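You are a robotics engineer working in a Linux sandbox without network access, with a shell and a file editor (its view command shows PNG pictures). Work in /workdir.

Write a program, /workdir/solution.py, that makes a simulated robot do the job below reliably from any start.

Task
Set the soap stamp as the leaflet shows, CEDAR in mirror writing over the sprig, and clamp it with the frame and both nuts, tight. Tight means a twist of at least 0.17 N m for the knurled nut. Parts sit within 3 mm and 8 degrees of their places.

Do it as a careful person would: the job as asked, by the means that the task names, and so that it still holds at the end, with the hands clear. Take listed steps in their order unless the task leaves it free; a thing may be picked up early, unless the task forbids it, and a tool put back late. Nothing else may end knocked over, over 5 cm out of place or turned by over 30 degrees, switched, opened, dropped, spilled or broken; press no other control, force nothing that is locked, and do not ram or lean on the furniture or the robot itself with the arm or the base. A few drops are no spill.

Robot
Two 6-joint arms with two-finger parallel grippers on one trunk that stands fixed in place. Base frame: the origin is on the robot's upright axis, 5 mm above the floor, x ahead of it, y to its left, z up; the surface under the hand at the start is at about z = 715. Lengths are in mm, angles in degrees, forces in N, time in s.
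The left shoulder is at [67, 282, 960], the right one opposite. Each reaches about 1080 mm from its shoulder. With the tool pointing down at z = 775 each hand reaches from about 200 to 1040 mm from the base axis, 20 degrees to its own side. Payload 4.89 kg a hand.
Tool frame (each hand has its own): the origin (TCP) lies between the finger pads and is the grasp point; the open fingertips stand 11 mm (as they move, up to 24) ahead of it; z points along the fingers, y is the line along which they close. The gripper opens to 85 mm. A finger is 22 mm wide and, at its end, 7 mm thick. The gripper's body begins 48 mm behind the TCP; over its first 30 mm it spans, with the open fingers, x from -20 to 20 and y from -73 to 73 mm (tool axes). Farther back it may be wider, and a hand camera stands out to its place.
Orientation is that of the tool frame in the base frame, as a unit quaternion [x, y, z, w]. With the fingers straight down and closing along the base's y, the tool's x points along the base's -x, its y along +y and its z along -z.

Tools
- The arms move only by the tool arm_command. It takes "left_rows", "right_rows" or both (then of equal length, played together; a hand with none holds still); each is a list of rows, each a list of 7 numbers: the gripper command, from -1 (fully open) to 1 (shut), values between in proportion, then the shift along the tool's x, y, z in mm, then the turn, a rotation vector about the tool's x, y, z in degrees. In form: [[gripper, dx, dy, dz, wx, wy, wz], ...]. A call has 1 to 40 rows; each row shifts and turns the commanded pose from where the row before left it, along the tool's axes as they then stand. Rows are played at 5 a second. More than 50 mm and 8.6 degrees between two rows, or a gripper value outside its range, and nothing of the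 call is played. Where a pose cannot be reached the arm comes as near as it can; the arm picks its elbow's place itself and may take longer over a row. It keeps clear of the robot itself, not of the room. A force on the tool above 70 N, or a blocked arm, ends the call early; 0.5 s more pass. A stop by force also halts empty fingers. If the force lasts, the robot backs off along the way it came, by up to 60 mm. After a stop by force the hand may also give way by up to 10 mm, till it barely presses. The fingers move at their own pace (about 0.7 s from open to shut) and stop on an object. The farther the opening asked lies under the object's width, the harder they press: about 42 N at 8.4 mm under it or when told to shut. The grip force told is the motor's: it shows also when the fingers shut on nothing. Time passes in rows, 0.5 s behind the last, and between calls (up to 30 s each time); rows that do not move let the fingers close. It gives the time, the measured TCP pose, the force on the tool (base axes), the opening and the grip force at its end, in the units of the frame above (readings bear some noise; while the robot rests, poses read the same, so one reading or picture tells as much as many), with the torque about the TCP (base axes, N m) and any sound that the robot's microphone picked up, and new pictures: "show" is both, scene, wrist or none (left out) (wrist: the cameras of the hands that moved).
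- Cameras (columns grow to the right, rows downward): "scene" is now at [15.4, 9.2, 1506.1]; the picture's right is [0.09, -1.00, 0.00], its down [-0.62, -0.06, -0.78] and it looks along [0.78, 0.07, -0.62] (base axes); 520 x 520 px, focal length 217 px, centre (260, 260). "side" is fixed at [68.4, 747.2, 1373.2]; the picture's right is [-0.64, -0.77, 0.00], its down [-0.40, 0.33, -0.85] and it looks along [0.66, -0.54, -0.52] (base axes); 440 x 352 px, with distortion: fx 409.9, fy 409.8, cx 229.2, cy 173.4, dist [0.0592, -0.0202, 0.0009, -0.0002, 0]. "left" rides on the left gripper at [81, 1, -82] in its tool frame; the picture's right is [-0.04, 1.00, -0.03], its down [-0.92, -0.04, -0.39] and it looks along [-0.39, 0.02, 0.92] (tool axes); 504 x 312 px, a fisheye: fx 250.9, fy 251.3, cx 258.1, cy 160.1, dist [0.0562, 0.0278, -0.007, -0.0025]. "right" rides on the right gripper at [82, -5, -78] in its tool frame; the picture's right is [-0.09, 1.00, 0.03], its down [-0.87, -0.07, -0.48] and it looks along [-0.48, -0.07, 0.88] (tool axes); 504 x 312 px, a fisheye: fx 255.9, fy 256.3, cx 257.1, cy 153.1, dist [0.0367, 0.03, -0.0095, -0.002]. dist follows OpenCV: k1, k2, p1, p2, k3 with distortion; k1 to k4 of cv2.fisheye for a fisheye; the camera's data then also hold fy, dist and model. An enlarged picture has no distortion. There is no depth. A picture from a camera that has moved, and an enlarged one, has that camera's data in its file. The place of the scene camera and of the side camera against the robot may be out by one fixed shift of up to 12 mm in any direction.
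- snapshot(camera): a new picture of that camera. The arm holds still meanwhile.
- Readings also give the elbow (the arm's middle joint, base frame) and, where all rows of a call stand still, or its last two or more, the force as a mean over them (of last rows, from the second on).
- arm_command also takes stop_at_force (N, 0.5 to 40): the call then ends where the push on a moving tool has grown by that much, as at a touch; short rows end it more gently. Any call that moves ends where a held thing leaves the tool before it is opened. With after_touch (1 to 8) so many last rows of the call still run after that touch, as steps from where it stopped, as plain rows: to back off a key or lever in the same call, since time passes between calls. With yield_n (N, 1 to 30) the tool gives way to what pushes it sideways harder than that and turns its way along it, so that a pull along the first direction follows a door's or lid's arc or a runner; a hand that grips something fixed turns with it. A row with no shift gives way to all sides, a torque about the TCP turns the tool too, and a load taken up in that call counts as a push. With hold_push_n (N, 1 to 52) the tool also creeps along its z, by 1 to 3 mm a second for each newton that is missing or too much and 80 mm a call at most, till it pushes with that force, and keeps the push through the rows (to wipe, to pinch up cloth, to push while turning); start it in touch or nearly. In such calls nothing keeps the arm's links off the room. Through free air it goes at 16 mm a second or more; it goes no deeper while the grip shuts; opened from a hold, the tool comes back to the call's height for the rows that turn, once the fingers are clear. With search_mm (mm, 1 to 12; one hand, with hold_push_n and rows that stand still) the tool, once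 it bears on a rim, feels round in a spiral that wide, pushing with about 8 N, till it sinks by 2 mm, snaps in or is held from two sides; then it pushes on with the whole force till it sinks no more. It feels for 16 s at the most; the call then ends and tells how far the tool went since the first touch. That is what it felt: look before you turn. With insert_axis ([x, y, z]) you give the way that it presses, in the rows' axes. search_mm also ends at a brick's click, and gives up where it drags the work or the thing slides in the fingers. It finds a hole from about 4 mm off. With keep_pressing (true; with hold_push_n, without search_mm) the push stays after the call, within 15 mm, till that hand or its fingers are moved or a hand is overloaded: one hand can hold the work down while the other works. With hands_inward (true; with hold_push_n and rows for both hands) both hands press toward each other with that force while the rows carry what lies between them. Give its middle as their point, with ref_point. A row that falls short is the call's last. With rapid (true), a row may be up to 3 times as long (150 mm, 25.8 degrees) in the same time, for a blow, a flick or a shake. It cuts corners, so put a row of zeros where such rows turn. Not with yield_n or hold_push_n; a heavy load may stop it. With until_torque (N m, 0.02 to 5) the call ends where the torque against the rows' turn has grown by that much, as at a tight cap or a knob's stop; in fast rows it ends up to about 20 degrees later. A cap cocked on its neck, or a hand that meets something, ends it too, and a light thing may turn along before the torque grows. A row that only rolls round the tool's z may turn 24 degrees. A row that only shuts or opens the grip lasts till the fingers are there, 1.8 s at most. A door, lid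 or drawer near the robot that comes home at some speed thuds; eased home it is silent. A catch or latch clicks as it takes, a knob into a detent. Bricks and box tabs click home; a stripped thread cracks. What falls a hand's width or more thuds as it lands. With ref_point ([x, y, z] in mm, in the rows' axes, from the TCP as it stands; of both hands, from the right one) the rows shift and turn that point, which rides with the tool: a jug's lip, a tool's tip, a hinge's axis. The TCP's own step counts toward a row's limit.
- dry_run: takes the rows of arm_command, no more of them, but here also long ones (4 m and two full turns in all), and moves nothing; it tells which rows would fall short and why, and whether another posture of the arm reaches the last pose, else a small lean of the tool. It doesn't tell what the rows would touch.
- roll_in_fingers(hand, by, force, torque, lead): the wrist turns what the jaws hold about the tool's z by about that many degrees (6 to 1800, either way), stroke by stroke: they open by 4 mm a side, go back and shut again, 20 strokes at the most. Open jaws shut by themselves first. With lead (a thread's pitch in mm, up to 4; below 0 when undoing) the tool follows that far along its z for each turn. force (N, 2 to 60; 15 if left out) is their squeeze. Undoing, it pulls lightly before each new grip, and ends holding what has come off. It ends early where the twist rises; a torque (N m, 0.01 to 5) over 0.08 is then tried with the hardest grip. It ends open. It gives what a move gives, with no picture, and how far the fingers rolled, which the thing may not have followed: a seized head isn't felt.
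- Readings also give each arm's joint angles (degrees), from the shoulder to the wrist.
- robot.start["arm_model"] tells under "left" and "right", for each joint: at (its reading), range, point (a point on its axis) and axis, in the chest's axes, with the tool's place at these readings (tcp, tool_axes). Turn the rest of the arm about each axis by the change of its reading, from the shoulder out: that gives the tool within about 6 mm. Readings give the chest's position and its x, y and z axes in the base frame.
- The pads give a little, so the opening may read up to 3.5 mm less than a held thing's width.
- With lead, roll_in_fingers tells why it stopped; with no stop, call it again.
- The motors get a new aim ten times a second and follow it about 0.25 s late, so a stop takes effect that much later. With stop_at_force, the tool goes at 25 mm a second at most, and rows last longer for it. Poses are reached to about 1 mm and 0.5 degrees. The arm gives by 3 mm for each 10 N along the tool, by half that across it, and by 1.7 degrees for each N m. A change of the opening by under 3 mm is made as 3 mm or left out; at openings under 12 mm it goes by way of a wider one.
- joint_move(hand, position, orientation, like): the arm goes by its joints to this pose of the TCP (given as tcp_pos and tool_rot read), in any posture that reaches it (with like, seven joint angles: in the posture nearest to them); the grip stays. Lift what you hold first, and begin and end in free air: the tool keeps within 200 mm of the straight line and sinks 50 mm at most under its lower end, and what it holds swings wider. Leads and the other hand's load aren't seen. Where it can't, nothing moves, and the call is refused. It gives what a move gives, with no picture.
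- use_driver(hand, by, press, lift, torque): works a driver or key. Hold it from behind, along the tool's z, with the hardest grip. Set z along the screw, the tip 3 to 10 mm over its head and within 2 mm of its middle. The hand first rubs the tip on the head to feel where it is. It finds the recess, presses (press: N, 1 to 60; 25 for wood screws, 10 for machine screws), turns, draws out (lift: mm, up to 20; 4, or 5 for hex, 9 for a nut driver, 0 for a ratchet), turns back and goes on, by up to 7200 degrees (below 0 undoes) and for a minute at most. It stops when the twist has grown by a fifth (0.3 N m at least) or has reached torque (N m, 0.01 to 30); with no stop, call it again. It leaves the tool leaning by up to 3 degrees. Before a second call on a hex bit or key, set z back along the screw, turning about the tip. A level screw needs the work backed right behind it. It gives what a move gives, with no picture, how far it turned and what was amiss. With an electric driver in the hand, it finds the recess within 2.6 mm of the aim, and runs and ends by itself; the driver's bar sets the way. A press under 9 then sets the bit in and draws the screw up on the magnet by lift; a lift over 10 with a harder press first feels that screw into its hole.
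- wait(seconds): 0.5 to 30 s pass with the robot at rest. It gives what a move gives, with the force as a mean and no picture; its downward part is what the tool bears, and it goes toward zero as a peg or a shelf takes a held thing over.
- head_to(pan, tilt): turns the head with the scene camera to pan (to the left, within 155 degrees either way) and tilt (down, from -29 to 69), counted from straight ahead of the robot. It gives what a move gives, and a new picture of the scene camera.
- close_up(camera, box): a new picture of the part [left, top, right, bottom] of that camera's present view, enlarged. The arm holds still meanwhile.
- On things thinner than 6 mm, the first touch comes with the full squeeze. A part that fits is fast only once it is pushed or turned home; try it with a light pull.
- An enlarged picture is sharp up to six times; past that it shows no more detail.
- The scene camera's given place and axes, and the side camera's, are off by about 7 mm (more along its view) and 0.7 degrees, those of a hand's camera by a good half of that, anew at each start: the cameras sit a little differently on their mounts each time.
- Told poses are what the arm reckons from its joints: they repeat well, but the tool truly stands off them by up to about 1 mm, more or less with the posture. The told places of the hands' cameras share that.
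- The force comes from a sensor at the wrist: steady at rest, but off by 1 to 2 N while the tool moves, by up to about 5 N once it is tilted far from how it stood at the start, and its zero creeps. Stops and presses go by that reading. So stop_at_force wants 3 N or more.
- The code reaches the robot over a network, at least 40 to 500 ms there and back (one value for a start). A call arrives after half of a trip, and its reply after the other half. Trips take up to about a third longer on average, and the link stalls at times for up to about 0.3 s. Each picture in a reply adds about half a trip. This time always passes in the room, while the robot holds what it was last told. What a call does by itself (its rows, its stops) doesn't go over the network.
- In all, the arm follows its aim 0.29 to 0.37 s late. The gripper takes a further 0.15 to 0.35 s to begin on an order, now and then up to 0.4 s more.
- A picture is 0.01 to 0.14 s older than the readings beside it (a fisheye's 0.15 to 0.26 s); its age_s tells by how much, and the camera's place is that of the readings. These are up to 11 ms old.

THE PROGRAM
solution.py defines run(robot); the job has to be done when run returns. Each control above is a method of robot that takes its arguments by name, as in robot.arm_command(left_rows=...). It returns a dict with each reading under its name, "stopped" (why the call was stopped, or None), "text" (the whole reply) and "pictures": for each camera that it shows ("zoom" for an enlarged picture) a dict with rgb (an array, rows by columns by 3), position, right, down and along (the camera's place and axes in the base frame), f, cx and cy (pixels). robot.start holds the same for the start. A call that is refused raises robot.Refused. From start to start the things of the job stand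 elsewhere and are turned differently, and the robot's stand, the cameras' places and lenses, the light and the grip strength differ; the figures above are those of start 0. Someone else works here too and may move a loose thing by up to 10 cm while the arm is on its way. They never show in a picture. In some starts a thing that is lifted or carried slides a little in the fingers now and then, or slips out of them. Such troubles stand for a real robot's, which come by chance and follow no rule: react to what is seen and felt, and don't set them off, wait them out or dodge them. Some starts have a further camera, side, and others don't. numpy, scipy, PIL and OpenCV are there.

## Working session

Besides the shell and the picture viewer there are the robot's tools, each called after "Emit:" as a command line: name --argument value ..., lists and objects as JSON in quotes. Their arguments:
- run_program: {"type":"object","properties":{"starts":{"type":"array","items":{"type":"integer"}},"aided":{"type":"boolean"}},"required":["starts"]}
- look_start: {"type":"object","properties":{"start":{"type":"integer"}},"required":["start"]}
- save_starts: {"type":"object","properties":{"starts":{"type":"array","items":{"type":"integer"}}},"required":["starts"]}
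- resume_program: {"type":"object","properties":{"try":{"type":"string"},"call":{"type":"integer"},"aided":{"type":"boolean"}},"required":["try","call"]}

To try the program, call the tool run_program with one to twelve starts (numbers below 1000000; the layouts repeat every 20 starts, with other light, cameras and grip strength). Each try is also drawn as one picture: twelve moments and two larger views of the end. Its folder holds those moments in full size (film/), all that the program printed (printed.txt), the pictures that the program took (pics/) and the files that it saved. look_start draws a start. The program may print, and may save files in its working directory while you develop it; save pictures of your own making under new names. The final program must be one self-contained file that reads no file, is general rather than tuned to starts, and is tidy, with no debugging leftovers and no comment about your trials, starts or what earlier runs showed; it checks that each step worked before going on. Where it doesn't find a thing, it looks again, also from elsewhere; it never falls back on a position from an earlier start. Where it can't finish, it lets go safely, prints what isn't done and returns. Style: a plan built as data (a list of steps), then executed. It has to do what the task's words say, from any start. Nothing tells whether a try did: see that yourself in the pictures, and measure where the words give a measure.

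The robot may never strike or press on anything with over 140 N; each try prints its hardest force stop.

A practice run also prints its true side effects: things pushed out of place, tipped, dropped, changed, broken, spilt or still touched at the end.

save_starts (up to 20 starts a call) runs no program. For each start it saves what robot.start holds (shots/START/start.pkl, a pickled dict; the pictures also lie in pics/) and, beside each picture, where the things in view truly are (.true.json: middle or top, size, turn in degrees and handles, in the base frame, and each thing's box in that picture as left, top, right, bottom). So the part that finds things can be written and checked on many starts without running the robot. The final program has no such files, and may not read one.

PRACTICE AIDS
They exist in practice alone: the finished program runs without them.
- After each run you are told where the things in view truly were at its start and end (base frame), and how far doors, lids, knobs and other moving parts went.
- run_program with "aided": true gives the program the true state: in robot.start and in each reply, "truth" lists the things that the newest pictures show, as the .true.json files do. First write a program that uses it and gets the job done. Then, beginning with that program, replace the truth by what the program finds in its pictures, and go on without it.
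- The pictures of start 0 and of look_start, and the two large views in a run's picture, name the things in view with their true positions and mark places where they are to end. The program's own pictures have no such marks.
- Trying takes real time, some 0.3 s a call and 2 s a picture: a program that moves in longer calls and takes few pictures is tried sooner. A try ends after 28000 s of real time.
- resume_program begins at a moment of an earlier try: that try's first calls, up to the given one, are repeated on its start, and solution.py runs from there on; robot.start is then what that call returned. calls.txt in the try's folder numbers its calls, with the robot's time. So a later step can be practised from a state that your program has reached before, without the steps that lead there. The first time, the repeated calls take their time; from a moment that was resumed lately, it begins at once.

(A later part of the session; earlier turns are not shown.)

Emit:
run_program --starts '[501,504,506,508,510,512,513,515,518,527,534,539]'

```text
start 501: the program ran to its end; ended at 1688 s after 444 calls; force stops 0; side effects: none; picture: runs/045_start501/film.png
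truly, at the start (base frame, mm): letter block middle [966.0, 279.0, 749.0], turned 153.0 degrees; letter block middle [858.0, 407.0, 749.0], turned -36.0 degrees; letter block middle [923.0, 392.0, 749.0], turned -71.0 degrees; letter block middle [776.0, 285.0, 749.0], turned -104.0 degrees; letter block middle [946.0, 326.0, 740.0], turned 22.0 degrees; sprig block middle [776.0, -231.0, 744.0], turned -34.0 degrees; clamp frame middle [936.0, -197.0, 749.0], turned -44.0 degrees; knurled nut middle [869.0, -318.0, 739.0], turned 64.0 degrees; knurled nut middle [813.0, -270.0, 739.0], turned 168.0 degrees
truly, at the end (base frame, mm): letter block middle [897.0, 22.0, 761.0], turned -83.0 degrees; letter block middle [895.0, 36.0, 761.0], turned -83.0 degrees; letter block middle [894.0, 49.0, 761.0], turned -83.0 degrees; letter block middle [892.0, 61.0, 761.0], turned -83.0 degrees; letter block middle [891.0, 74.0, 761.0], turned -83.0 degrees; sprig block middle [866.0, 45.0, 761.0], turned -84.0 degrees; clamp frame middle [881.0, 46.0, 758.0], turned 97.0 degrees; knurled nut middle [890.0, -24.0, 768.0], turned 15.0 degrees; knurled nut middle [873.0, 117.0, 768.0], turned 173.0 degrees
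truly, parts that move: brown carton left wall turns from 90 (shut) to 0 (open) degrees: 2 at the start, 2 to 2 on the way, 2 at the end; brown carton left bottom flap turns from 90 (shut) to 0 (open) degrees: 0 at the start, 0 to 0 on the way, 0 at the end; brown carton front bottom flap turns from 90 (shut) to 0 (open) degrees: 0 at the start, 0 to 0 on the way, 0 at the end; brown carton back bottom flap turns from 90 (shut) to 0 (open) degrees: 0 at the start, 0 to 0 on the way, 0 at the end
done: measure the holder
done: set the letter R
done: set the letter A
done: set the letter D
done: set the letter E
done: set the letter C
done: set the sprig
done: lay the frame on
done: screw the left nut tight
done: screw the right nut tight

start 504: the program ran to its end; ended at 1418 s after 364 calls; force stops 0; side effects: none; picture: runs/045_start504/film.png
truly, at the start (base frame, mm): letter block middle [805.0, 185.0, 742.0], turned -54.0 degrees; letter block middle [726.0, 162.0, 742.0], turned 147.0 degrees; letter block middle [761.0, 335.0, 742.0], turned -44.0 degrees; letter block middle [626.0, 382.0, 742.0], turned 37.0 degrees; letter block middle [786.0, 245.0, 742.0], turned -18.0 degrees; sprig block middle [602.0, -241.0, 731.0], turned -17.0 degrees; clamp frame middle [776.0, -192.0, 742.0], turned 113.0 degrees; knurled nut middle [739.0, -387.0, 721.0], turned 99.0 degrees; knurled nut middle [658.0, -324.0, 732.0], turned -176.0 degrees; type holder middle [714.0, 30.0, 744.0], turned -83.0 degrees; type board middle [714.0, 30.0, 727.0], turned -83.0 degrees
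truly, at the end (base frame, mm): letter block middle [729.0, 9.0, 753.0], turned -84.0 degrees; letter block middle [728.0, 21.0, 753.0], turned -84.0 degrees; letter block middle [726.0, 33.0, 753.0], turned -84.0 degrees; letter block middle [725.0, 45.0, 753.0], turned -84.0 degrees; letter block middle [723.0, 57.0, 753.0], turned -84.0 degrees; sprig block middle [699.0, 29.0, 753.0], turned -83.0 degrees; clamp frame middle [714.0, 31.0, 750.0], turned -84.0 degrees; knurled nut middle [721.0, -35.0, 759.0], turned 39.0 degrees; knurled nut middle [707.0, 97.0, 759.0], turned 84.0 degrees
done: measure the holder
done: set the letter R
done: set the letter A
done: set the letter D
done: set the letter E
done: set the letter C
done: set the sprig
done: lay the frame on
done: screw the left nut tight
done: screw the right nut tight

start 506: the program ran to its end; ended at 1553 s after 420 calls; force stops 0; side effects: none; picture: runs/045_start506/film.png
truly, at the start (base frame, mm): letter block middle [931.0, 172.0, 745.0], turned 22.0 degrees; letter block middle [751.0, -96.0, 745.0], turned -53.0 degrees; letter block middle [939.0, 239.0, 745.0], turned -178.0 degrees; letter block middle [698.0, 236.0, 729.0], turned -87.0 degrees; letter block middle [951.0, 291.0, 745.0], turned -6.0 degrees; sprig block middle [817.0, -427.0, 740.0], turned 141.0 degrees; clamp frame middle [876.0, -263.0, 742.0], turned 157.0 degrees; knurled nut middle [889.0, -425.0, 724.0], turned -33.0 degrees; knurled nut middle [623.0, -251.0, 724.0], turned -155.0 degrees
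truly, at the end (base frame, mm): letter block middle [863.0, -49.0, 756.0], turned -88.0 degrees; letter block middle [863.0, -36.0, 756.0], turned -89.0 degrees; letter block middle [863.0, -24.0, 756.0], turned -89.0 degrees; letter block middle [862.0, -12.0, 756.0], turned -89.0 degrees; letter block middle [862.0, 0.0, 756.0], turned -89.0 degrees; sprig block middle [835.0, -26.0, 756.0], turned -88.0 degrees; clamp frame middle [850.0, -25.0, 753.0], turned -89.0 degrees; knurled nut middle [852.0, -93.0, 762.0], turned 3.0 degrees; knurled nut middle [849.0, 42.0, 762.0], turned -125.0 degrees
truly, parts that move: brown carton left wall turns from 90 (shut) to 0 (open) degrees: 2 at the start, 2 to 2 on the way, 2 at the end; brown carton left bottom flap turns from 90 (shut) to 0 (open) degrees: 0 at the start, 0 to 0 on the way, 0 at the end
done: measure the holder
done: set the letter R
done: set the letter A
done: set the letter D
done: set the letter E
done: set the letter C
done: set the sprig
done: lay the frame on
done: screw the left nut tight
screw the right nut tight: the nut slipped out of the fingers
done: screw the right nut tight

start 508: the program ran to its end; ended at 1573 s after 419 calls; force stops 0; side effects: none; picture: runs/045_start508/film.png
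truly, at the start (base frame, mm): letter block middle [789.0, 167.0, 745.0], turned 85.0 degrees; letter block middle [624.0, -97.0, 745.0], turned 90.0 degrees; letter block middle [835.0, 278.0, 745.0], turned 131.0 degrees; letter block middle [768.0, 387.0, 745.0], turned 32.0 degrees; letter block middle [794.0, 363.0, 745.0], turned -25.0 degrees; sprig block middle [573.0, -192.0, 739.0], turned 14.0 degrees; clamp frame middle [756.0, -255.0, 745.0], turned -142.0 degrees; knurled nut middle [548.0, -303.0, 724.0], turned 164.0 degrees; knurled nut middle [718.0, -414.0, 724.0], turned 124.0 degrees; type holder middle [730.0, -1.0, 748.0], turned -95.0 degrees; type board middle [730.0, -1.0, 730.0], turned -95.0 degrees
truly, at the end (base frame, mm): letter block middle [740.0, -26.0, 757.0], turned -95.0 degrees; letter block middle [741.0, -13.0, 757.0], turned -95.0 degrees; letter block middle [742.0, -1.0, 757.0], turned -95.0 degrees; letter block middle [743.0, 11.0, 757.0], turned -95.0 degrees; letter block middle [744.0, 24.0, 757.0], turned -95.0 degrees; sprig block middle [715.0, 1.0, 757.0], turned -95.0 degrees; clamp frame middle [730.0, 0.0, 754.0], turned -95.0 degrees; knurled nut middle [736.0, 68.0, 763.0], turned -96.0 degrees; knurled nut middle [724.0, -69.0, 763.0], turned -77.0 degrees
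done: measure the holder
done: set the letter R
done: set the letter A
done: set the letter D
set the letter E: the letter slipped out of the fingers
done: set the letter E
done: set the letter C
done: set the sprig
done: lay the frame on
done: screw the left nut tight
done: screw the right nut tight

start 510: the program ran to its end; ended at 1570 s after 375 calls; force stops 0; side effects: none; picture: runs/045_start510/film.png
truly, at the start (base frame, mm): letter block middle [887.0, 152.0, 739.0], turned -86.0 degrees; letter block middle [715.0, -36.0, 739.0], turned 15.0 degrees; letter block middle [908.0, 356.0, 739.0], turned -116.0 degrees; letter block middle [726.0, 320.0, 739.0], turned -160.0 degrees; letter block middle [933.0, 330.0, 739.0], turned -34.0 degrees; sprig block middle [655.0, -305.0, 733.0], turned -157.0 degrees; clamp frame middle [842.0, -239.0, 739.0], turned -93.0 degrees; knurled nut middle [712.0, -415.0, 718.0], turned -81.0 degrees; knurled nut middle [662.0, -368.0, 723.0], turned -82.0 degrees; type holder middle [807.0, -2.0, 742.0], turned -93.0 degrees; type board middle [807.0, -2.0, 724.0], turned -93.0 degrees
truly, at the end (base frame, mm): letter block middle [817.0, -26.0, 750.0], turned -93.0 degrees; letter block middle [817.0, -14.0, 750.0], turned -93.0 degrees; letter block middle [818.0, -1.0, 750.0], turned -93.0 degrees; letter block middle [819.0, 11.0, 750.0], turned -93.0 degrees; letter block middle [820.0, 23.0, 750.0], turned -93.0 degrees; sprig block middle [791.0, -1.0, 750.0], turned -93.0 degrees; clamp frame middle [806.0, -1.0, 747.0], turned 87.0 degrees; knurled nut middle [802.0, -69.0, 756.0], turned 37.0 degrees; knurled nut middle [809.0, 66.0, 756.0], turned 37.0 degrees
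truly, parts that move: brown carton back top flap turns from 90 (shut) to 0 (open) degrees: 0 at the start, 0 to 0 on the way, 0 at the end; brown carton back wall turns from 90 (shut) to 0 (open) degrees: 178 at the start, 178 to 178 on the way, 178 at the end; brown carton back bottom flap turns from 90 (shut) to 0 (open) degrees: 0 at the start, 0 to 0 on the way, 0 at the end
done: measure the holder
done: set the letter R
done: set the letter A
done: set the letter D
done: set the letter E
done: set the letter C
done: set the sprig
done: lay the frame on
done: screw the left nut tight
done: screw the right nut tight

start 512: the program ran to its end; ended at 1774 s after 491 calls; force stops 0; side effects: none; picture: runs/045_start512/film.png
truly, at the start (base frame, mm): letter block middle [849.0, 229.0, 749.0], turned 166.0 degrees; letter block middle [861.0, 125.0, 749.0], turned -115.0 degrees; letter block middle [886.0, 281.0, 749.0], turned -144.0 degrees; letter block middle [728.0, 351.0, 749.0], turned -32.0 degrees; letter block middle [890.0, 197.0, 749.0], turned -44.0 degrees; sprig block middle [708.0, -377.0, 737.0], turned 157.0 degrees; clamp frame middle [782.0, -223.0, 746.0], turned 147.0 degrees; knurled nut middle [655.0, -266.0, 738.0], turned 34.0 degrees; knurled nut middle [640.0, -324.0, 738.0], turned 169.0 degrees; type holder middle [789.0, 34.0, 752.0], turned -97.0 degrees; stamp leaflet middle [1080.0, 368.0, 854.0], turned -95.0 degrees; type board middle [789.0, 34.0, 733.0], turned -97.0 degrees
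truly, at the end (base frame, mm): letter block middle [799.0, 7.0, 760.0], turned -97.0 degrees; letter block middle [801.0, 20.0, 760.0], turned -97.0 degrees; letter block middle [802.0, 33.0, 760.0], turned -97.0 degrees; letter block middle [804.0, 45.0, 760.0], turned -97.0 degrees; letter block middle [806.0, 58.0, 760.0], turned -97.0 degrees; sprig block middle [775.0, 36.0, 760.0], turned -97.0 degrees; clamp frame middle [790.0, 34.0, 757.0], turned -97.0 degrees; knurled nut middle [799.0, 103.0, 767.0], turned 88.0 degrees; knurled nut middle [782.0, -36.0, 767.0], turned -153.0 degrees
done: measure the holder
set the letter R: the letter slipped out of the fingers
done: set the letter R
done: set the letter A
done: set the letter D
done: set the letter E
done: set the letter C
set the sprig: the sprig slipped out of the fingers
done: set the sprig
done: lay the frame on
done: screw the left nut tight
done: screw the right nut tight

start 513: the program ran to its end; ended at 1778 s after 500 calls; force stops 0; side effects: none; picture: runs/045_start513/film.png
truly, at the start (base frame, mm): letter block middle [958.0, 450.0, 739.0], turned -64.0 degrees; letter block middle [875.0, 204.0, 739.0], turned 101.0 degrees; letter block middle [959.0, 390.0, 739.0], turned 3.0 degrees; letter block middle [790.0, 426.0, 739.0], turned -176.0 degrees; letter block middle [964.0, 305.0, 739.0], turned 114.0 degrees; sprig block middle [863.0, -99.0, 739.0], turned 93.0 degrees; clamp frame middle [979.0, -118.0, 739.0], turned 50.0 degrees; knurled nut middle [910.0, -320.0, 718.0], turned 92.0 degrees; knurled nut middle [823.0, -140.0, 729.0], turned 103.0 degrees
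truly, at the end (base frame, mm): letter block middle [917.0, 76.0, 750.0], turned -87.0 degrees; letter block middle [916.0, 89.0, 750.0], turned -87.0 degrees; letter block middle [915.0, 101.0, 750.0], turned -87.0 degrees; letter block middle [915.0, 113.0, 750.0], turned -87.0 degrees; letter block middle [914.0, 125.0, 750.0], turned -87.0 degrees; sprig block middle [888.0, 99.0, 750.0], turned -87.0 degrees; clamp frame middle [903.0, 100.0, 747.0], turned -87.0 degrees; knurled nut middle [907.0, 33.0, 756.0], turned 72.0 degrees; knurled nut middle [900.0, 167.0, 756.0], turned 44.0 degrees
truly, parts that move: brown carton left wall turns from 90 (shut) to 0 (open) degrees: 2 at the start, 2 to 2 on the way, 2 at the end; brown carton back bottom flap turns from 90 (shut) to 0 (open) degrees: 0 at the start, 0 to 0 on the way, 0 at the end; brown carton back wall turns from 90 (shut) to 0 (open) degrees: 178 at the start, 178 to 178 on the way, 178 at the end; brown carton front bottom flap turns from 90 (shut) to 0 (open) degrees: 0 at the start, 0 to 0 on the way, 0 at the end; brown carton left bottom flap turns from 90 (shut) to 0 (open) degrees: 0 at the start, 0 to 0 on the way, 0 at the end
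done: measure the holder
done: set the letter R
done: set the letter A
done: set the letter D
done: set the letter E
done: set the letter C
done: set the sprig
done: lay the frame on
screw the left nut tight: the nut slipped out of the fingers
screw the left nut tight: the nut slipped out of the fingers
done: screw the left nut tight
done: screw the right nut tight

start 515: the program ran to its end; ended at 1291 s after 374 calls; force stops 0; side effects: none; picture: runs/045_start515/film.png
truly, at the start (base frame, mm): letter block middle [849.0, 189.0, 740.0], turned 117.0 degrees; letter block middle [661.0, 41.0, 740.0], turned 12.0 degrees; letter block middle [850.0, 298.0, 740.0], turned 98.0 degrees; letter block middle [621.0, 206.0, 729.0], turned -9.0 degrees; letter block middle [848.0, 123.0, 740.0], turned 162.0 degrees; sprig block middle [757.0, -436.0, 737.0], turned -70.0 degrees; clamp frame middle [821.0, -273.0, 740.0], turned -88.0 degrees; knurled nut middle [708.0, -303.0, 731.0], turned -68.0 degrees; knurled nut middle [614.0, -393.0, 719.0], turned -81.0 degrees; type holder middle [767.0, -41.0, 743.0], turned -88.0 degrees; type board middle [767.0, -41.0, 725.0], turned -88.0 degrees
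truly, at the end (base frame, mm): letter block middle [780.0, -65.0, 752.0], turned -88.0 degrees; letter block middle [780.0, -52.0, 752.0], turned -88.0 degrees; letter block middle [779.0, -40.0, 752.0], turned -88.0 degrees; letter block middle [778.0, -27.0, 752.0], turned -88.0 degrees; letter block middle [778.0, -15.0, 752.0], turned -88.0 degrees; sprig block middle [752.0, -42.0, 752.0], turned -88.0 degrees; clamp frame middle [766.0, -41.0, 749.0], turned -88.0 degrees; knurled nut middle [765.0, 26.0, 758.0], turned -91.0 degrees; knurled nut middle [769.0, -108.0, 758.0], turned -92.0 degrees
truly, parts that move: brown carton left bottom flap turns from 90 (shut) to 0 (open) degrees: 0 at the start, 0 to 0 on the way, 0 at the end; brown carton front bottom flap turns from 90 (shut) to 0 (open) degrees: 0 at the start, 0 to 0 on the way, 0 at the end
done: measure the holder
done: set the letter R
done: set the letter A
done: set the letter D
done: set the letter E
done: set the letter C
done: set the sprig
done: lay the frame on
done: screw the left nut tight
done: screw the right nut tight

start 518: the program ran to its end; ended at 1914 s after 526 calls; force stops 0; side effects: none; picture: runs/045_start518/film.png
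truly, at the start (base frame, mm): letter block middle [838.0, 280.0, 737.0], turned -33.0 degrees; letter block middle [900.0, 53.0, 726.0], turned 154.0 degrees; letter block middle [788.0, 105.0, 737.0], turned -113.0 degrees; letter block middle [768.0, 239.0, 737.0], turned 140.0 degrees; letter block middle [907.0, 203.0, 717.0], turned -165.0 degrees; sprig block middle [662.0, -335.0, 733.0], turned -8.0 degrees; clamp frame middle [847.0, -276.0, 737.0], turned 97.0 degrees; knurled nut middle [695.0, -453.0, 716.0], turned 57.0 degrees; knurled nut middle [783.0, -292.0, 727.0], turned 26.0 degrees; type holder middle [779.0, -42.0, 740.0], turned -87.0 degrees; type board middle [779.0, -42.0, 722.0], turned -87.0 degrees
truly, at the end (base frame, mm): letter block middle [792.0, -66.0, 749.0], turned -88.0 degrees; letter block middle [792.0, -53.0, 749.0], turned -88.0 degrees; letter block middle [791.0, -41.0, 749.0], turned -88.0 degrees; letter block middle [790.0, -29.0, 749.0], turned -88.0 degrees; letter block middle [790.0, -16.0, 749.0], turned -88.0 degrees; sprig block middle [764.0, -43.0, 749.0], turned -87.0 degrees; clamp frame middle [779.0, -42.0, 746.0], turned 93.0 degrees; knurled nut middle [782.0, -110.0, 755.0], turned -95.0 degrees; knurled nut middle [776.0, 26.0, 755.0], turned 147.0 degrees
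truly, parts that move: brown carton back bottom flap turns from 90 (shut) to 0 (open) degrees: 0 at the start, 0 to 0 on the way, 0 at the end
done: measure the holder
set the letter R: the letter slipped out of the fingers
done: set the letter R
done: set the letter A
done: set the letter D
set the letter E: the letter slipped out of the fingers
done: set the letter E
done: set the letter C
done: set the sprig
done: lay the frame on
done: screw the left nut tight
done: screw the right nut tight

start 527: the program ran to its end; ended at 1566 s after 412 calls; force stops 0; side effects: none; picture: runs/045_start527/film.png
truly, at the start (base frame, mm): letter block middle [948.0, 413.0, 740.0], turned 55.0 degrees; letter block middle [821.0, -3.0, 740.0], turned -131.0 degrees; letter block middle [890.0, 460.0, 740.0], turned 94.0 degrees; letter block middle [771.0, 377.0, 740.0], turned 33.0 degrees; letter block middle [924.0, 504.0, 740.0], turned 118.0 degrees; sprig block middle [774.0, -136.0, 735.0], turned 11.0 degrees; clamp frame middle [953.0, -105.0, 740.0], turned -85.0 degrees; knurled nut middle [923.0, -296.0, 719.0], turned -112.0 degrees; knurled nut middle [899.0, -167.0, 730.0], turned -179.0 degrees
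truly, at the end (base frame, mm): letter block middle [898.0, 102.0, 752.0], turned -85.0 degrees; letter block middle [897.0, 115.0, 752.0], turned -85.0 degrees; letter block middle [896.0, 128.0, 752.0], turned -85.0 degrees; letter block middle [895.0, 140.0, 752.0], turned -85.0 degrees; letter block middle [894.0, 152.0, 752.0], turned -85.0 degrees; sprig block middle [869.0, 125.0, 752.0], turned -85.0 degrees; clamp frame middle [883.0, 125.0, 749.0], turned 95.0 degrees; knurled nut middle [890.0, 58.0, 758.0], turned 96.0 degrees; knurled nut middle [878.0, 193.0, 758.0], turned 6.0 degrees
truly, parts that move: brown carton left bottom flap turns from 90 (shut) to 0 (open) degrees: 0 at the start, 0 to 0 on the way, 0 at the end; brown carton back top flap turns from 90 (shut) to 0 (open) degrees: 0 at the start, 0 to 0 on the way, 0 at the end; brown carton back wall turns from 90 (shut) to 0 (open) degrees: 178 at the start, 178 to 178 on the way, 178 at the end; brown carton back bottom flap turns from 90 (shut) to 0 (open) degrees: 0 at the start, 0 to 0 on the way, 0 at the end
done: measure the holder
done: set the letter R
done: set the letter A
done: set the letter D
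done: set the letter E
done: set the letter C
done: set the sprig
done: lay the frame on
done: screw the left nut tight
done: screw the right nut tight

start 534: the program ran to its end; ended at 1390 s after 354 calls; force stops 0; side effects: none; picture: runs/045_start534/film.png
truly, at the start (base frame, mm): letter block middle [742.0, 136.0, 741.0], turned -173.0 degrees; letter block middle [729.0, 188.0, 741.0], turned 145.0 degrees; letter block middle [749.0, 253.0, 741.0], turned -101.0 degrees; letter block middle [593.0, 174.0, 729.0], turned 91.0 degrees; letter block middle [765.0, 285.0, 741.0], turned -100.0 degrees; sprig block middle [657.0, -494.0, 729.0], turned 157.0 degrees; clamp frame middle [812.0, -302.0, 741.0], turned 90.0 degrees; knurled nut middle [741.0, -345.0, 731.0], turned 56.0 degrees; knurled nut middle [544.0, -306.0, 719.0], turned 0.0 degrees; type holder middle [734.0, -72.0, 744.0], turned -87.0 degrees; type board middle [734.0, -72.0, 726.0], turned -87.0 degrees
truly, at the end (base frame, mm): letter block middle [748.0, -96.0, 752.0], turned -87.0 degrees; letter block middle [747.0, -83.0, 752.0], turned -87.0 degrees; letter block middle [746.0, -71.0, 752.0], turned -87.0 degrees; letter block middle [745.0, -58.0, 752.0], turned -87.0 degrees; letter block middle [745.0, -46.0, 752.0], turned -87.0 degrees; sprig block middle [719.0, -73.0, 752.0], turned -87.0 degrees; clamp frame middle [734.0, -72.0, 749.0], turned 93.0 degrees; knurled nut middle [730.0, -4.0, 758.0], turned 159.0 degrees; knurled nut middle [737.0, -141.0, 758.0], turned 82.0 degrees
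done: measure the holder
done: set the letter R
done: set the letter A
done: set the letter D
done: set the letter E
done: set the letter C
done: set the sprig
done: lay the frame on
done: screw the left nut tight
done: screw the right nut tight

start 539: the program ran to its end; ended at 1871 s after 554 calls; force stops 0; side effects: none; picture: runs/045_start539/film.png
truly, at the start (base frame, mm): letter block middle [781.0, 188.0, 744.0], turned -4.0 degrees; letter block middle [861.0, 90.0, 728.0], turned 99.0 degrees; letter block middle [802.0, 124.0, 744.0], turned -79.0 degrees; letter block middle [548.0, 203.0, 724.0], turned -141.0 degrees; letter block middle [728.0, 329.0, 744.0], turned 89.0 degrees; sprig block middle [604.0, -365.0, 733.0], turned 152.0 degrees; clamp frame middle [785.0, -282.0, 744.0], turned -85.0 degrees; knurled nut middle [648.0, -257.0, 734.0], turned -110.0 degrees; knurled nut middle [700.0, -335.0, 734.0], turned -118.0 degrees; type holder middle [718.0, -50.0, 747.0], turned -85.0 degrees; type board middle [718.0, -50.0, 729.0], turned -85.0 degrees; stamp leaflet middle [928.0, 334.0, 850.0], turned -85.0 degrees
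truly, at the end (base frame, mm): letter block middle [733.0, -72.0, 756.0], turned -85.0 degrees; letter block middle [732.0, -60.0, 756.0], turned -85.0 degrees; letter block middle [731.0, -47.0, 756.0], turned -85.0 degrees; letter block middle [730.0, -35.0, 756.0], turned -85.0 degrees; letter block middle [729.0, -23.0, 756.0], turned -85.0 degrees; sprig block middle [704.0, -50.0, 756.0], turned -85.0 degrees; clamp frame middle [719.0, -50.0, 753.0], turned 95.0 degrees; knurled nut middle [713.0, 19.0, 762.0], turned -163.0 degrees; knurled nut middle [724.0, -117.0, 762.0], turned -144.0 degrees
done: measure the holder
done: set the letter R
set the letter A: the letter slipped out of the fingers
done: set the letter A
done: set the letter D
set the letter E: the letter slipped out of the fingers
done: set the letter E
done: set the letter C
done: set the sprig
done: lay the frame on
done: screw the left nut tight
done: screw the right nut tight
```

```bash
cd /workdir && md5sum solution.py runs/045_start501/solution.py && grep -c slipped runs/045_*/printed.txt | tr '\n' ' ' && python - <<'E'
import glob,cv2,numpy as np
ims=[]
for d in sorted(glob.glob('runs/045_*')):
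    f=sorted(glob.glob(d+'/pics/*.png'))[-1]; im=cv2.resize(cv2.imread(f),(380,380))
    cv2.putText(im,d[-3:],(5,370),0,0.8,(0,0,255),2); ims.append(im)
cv2.imwrite('pics/ends045.png',np.vstack([np.hstack(ims[i:i+4]) for i in (0,4,8)]))
E
```

```text
c67ee02a194fad82fc5386661c15cef9  solution.py
c67ee02a194fad82fc5386661c15cef9  runs/045_start501/solution.py
runs/045_start501/printed.txt:0 runs/045_start504/printed.txt:0 runs/045_start506/printed.txt:1 runs/045_start508/printed.txt:1 runs/045_start510/printed.txt:0 runs/045_start512/printed.txt:2 runs/045_start513/printed.txt:2 runs/045_start515/printed.txt:0 runs/045_start518/printed.txt:2 runs/045_start527/printed.txt:0 runs/045_start534/printed.txt:0 runs/045_start539/printed.txt:2 
```

View /workdir/pics/ends045.png

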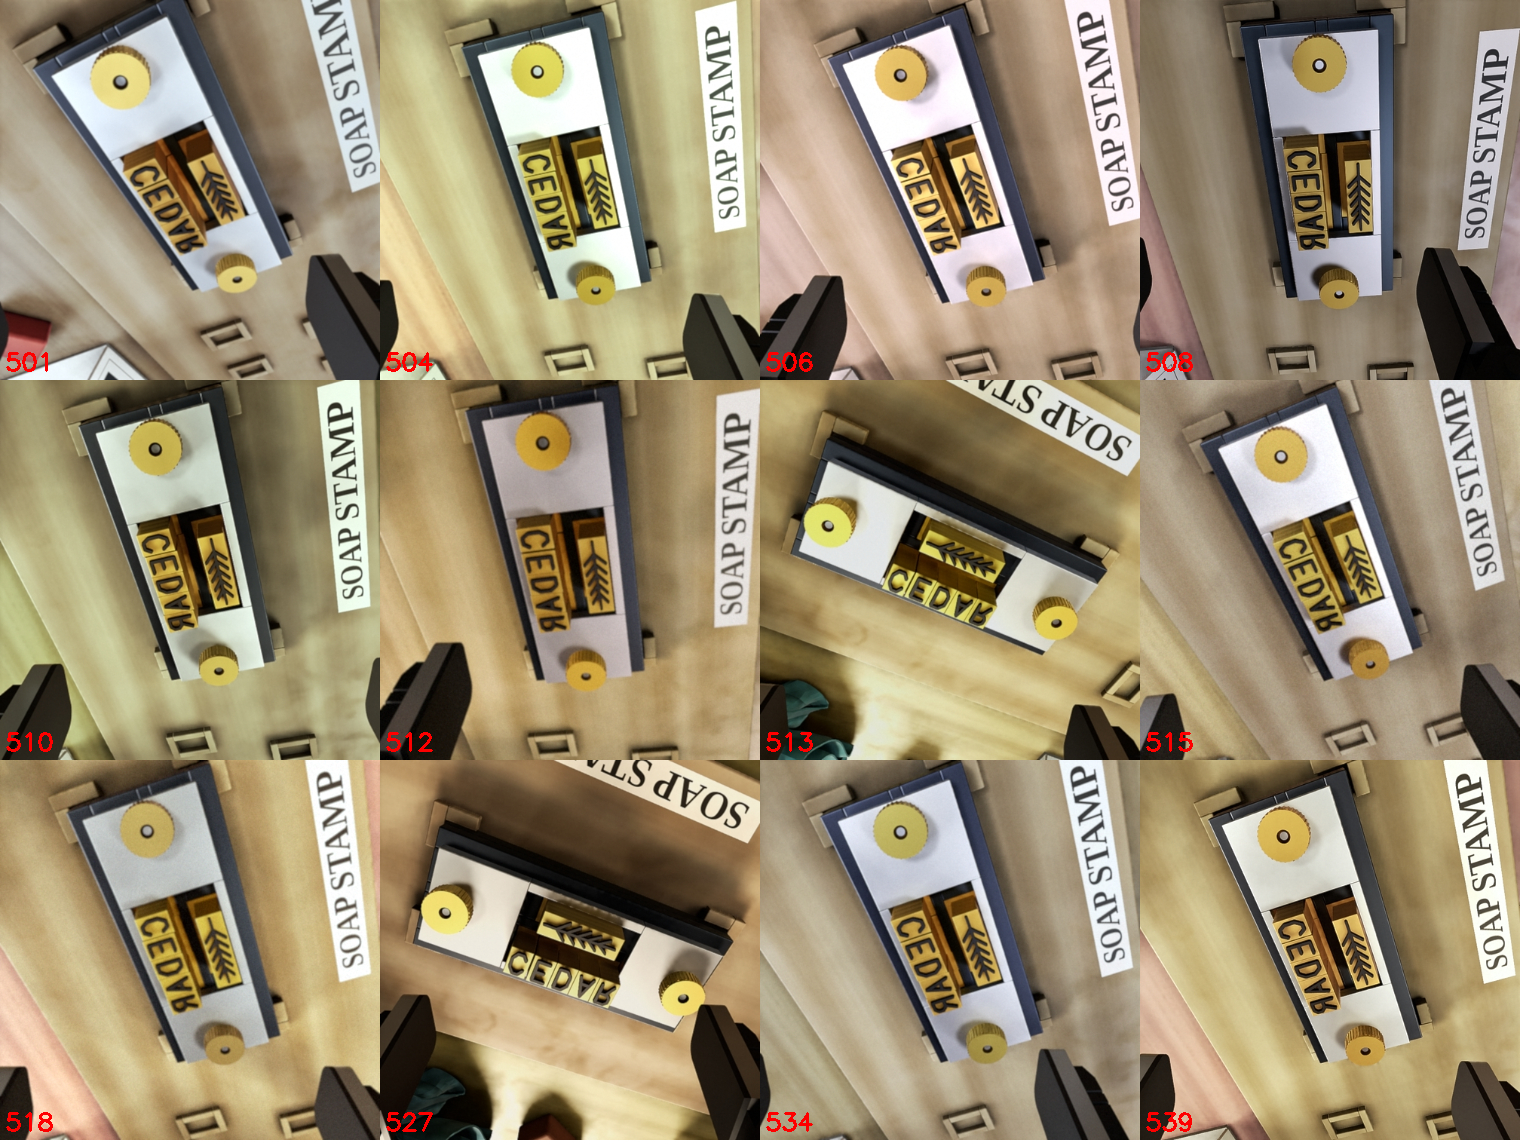

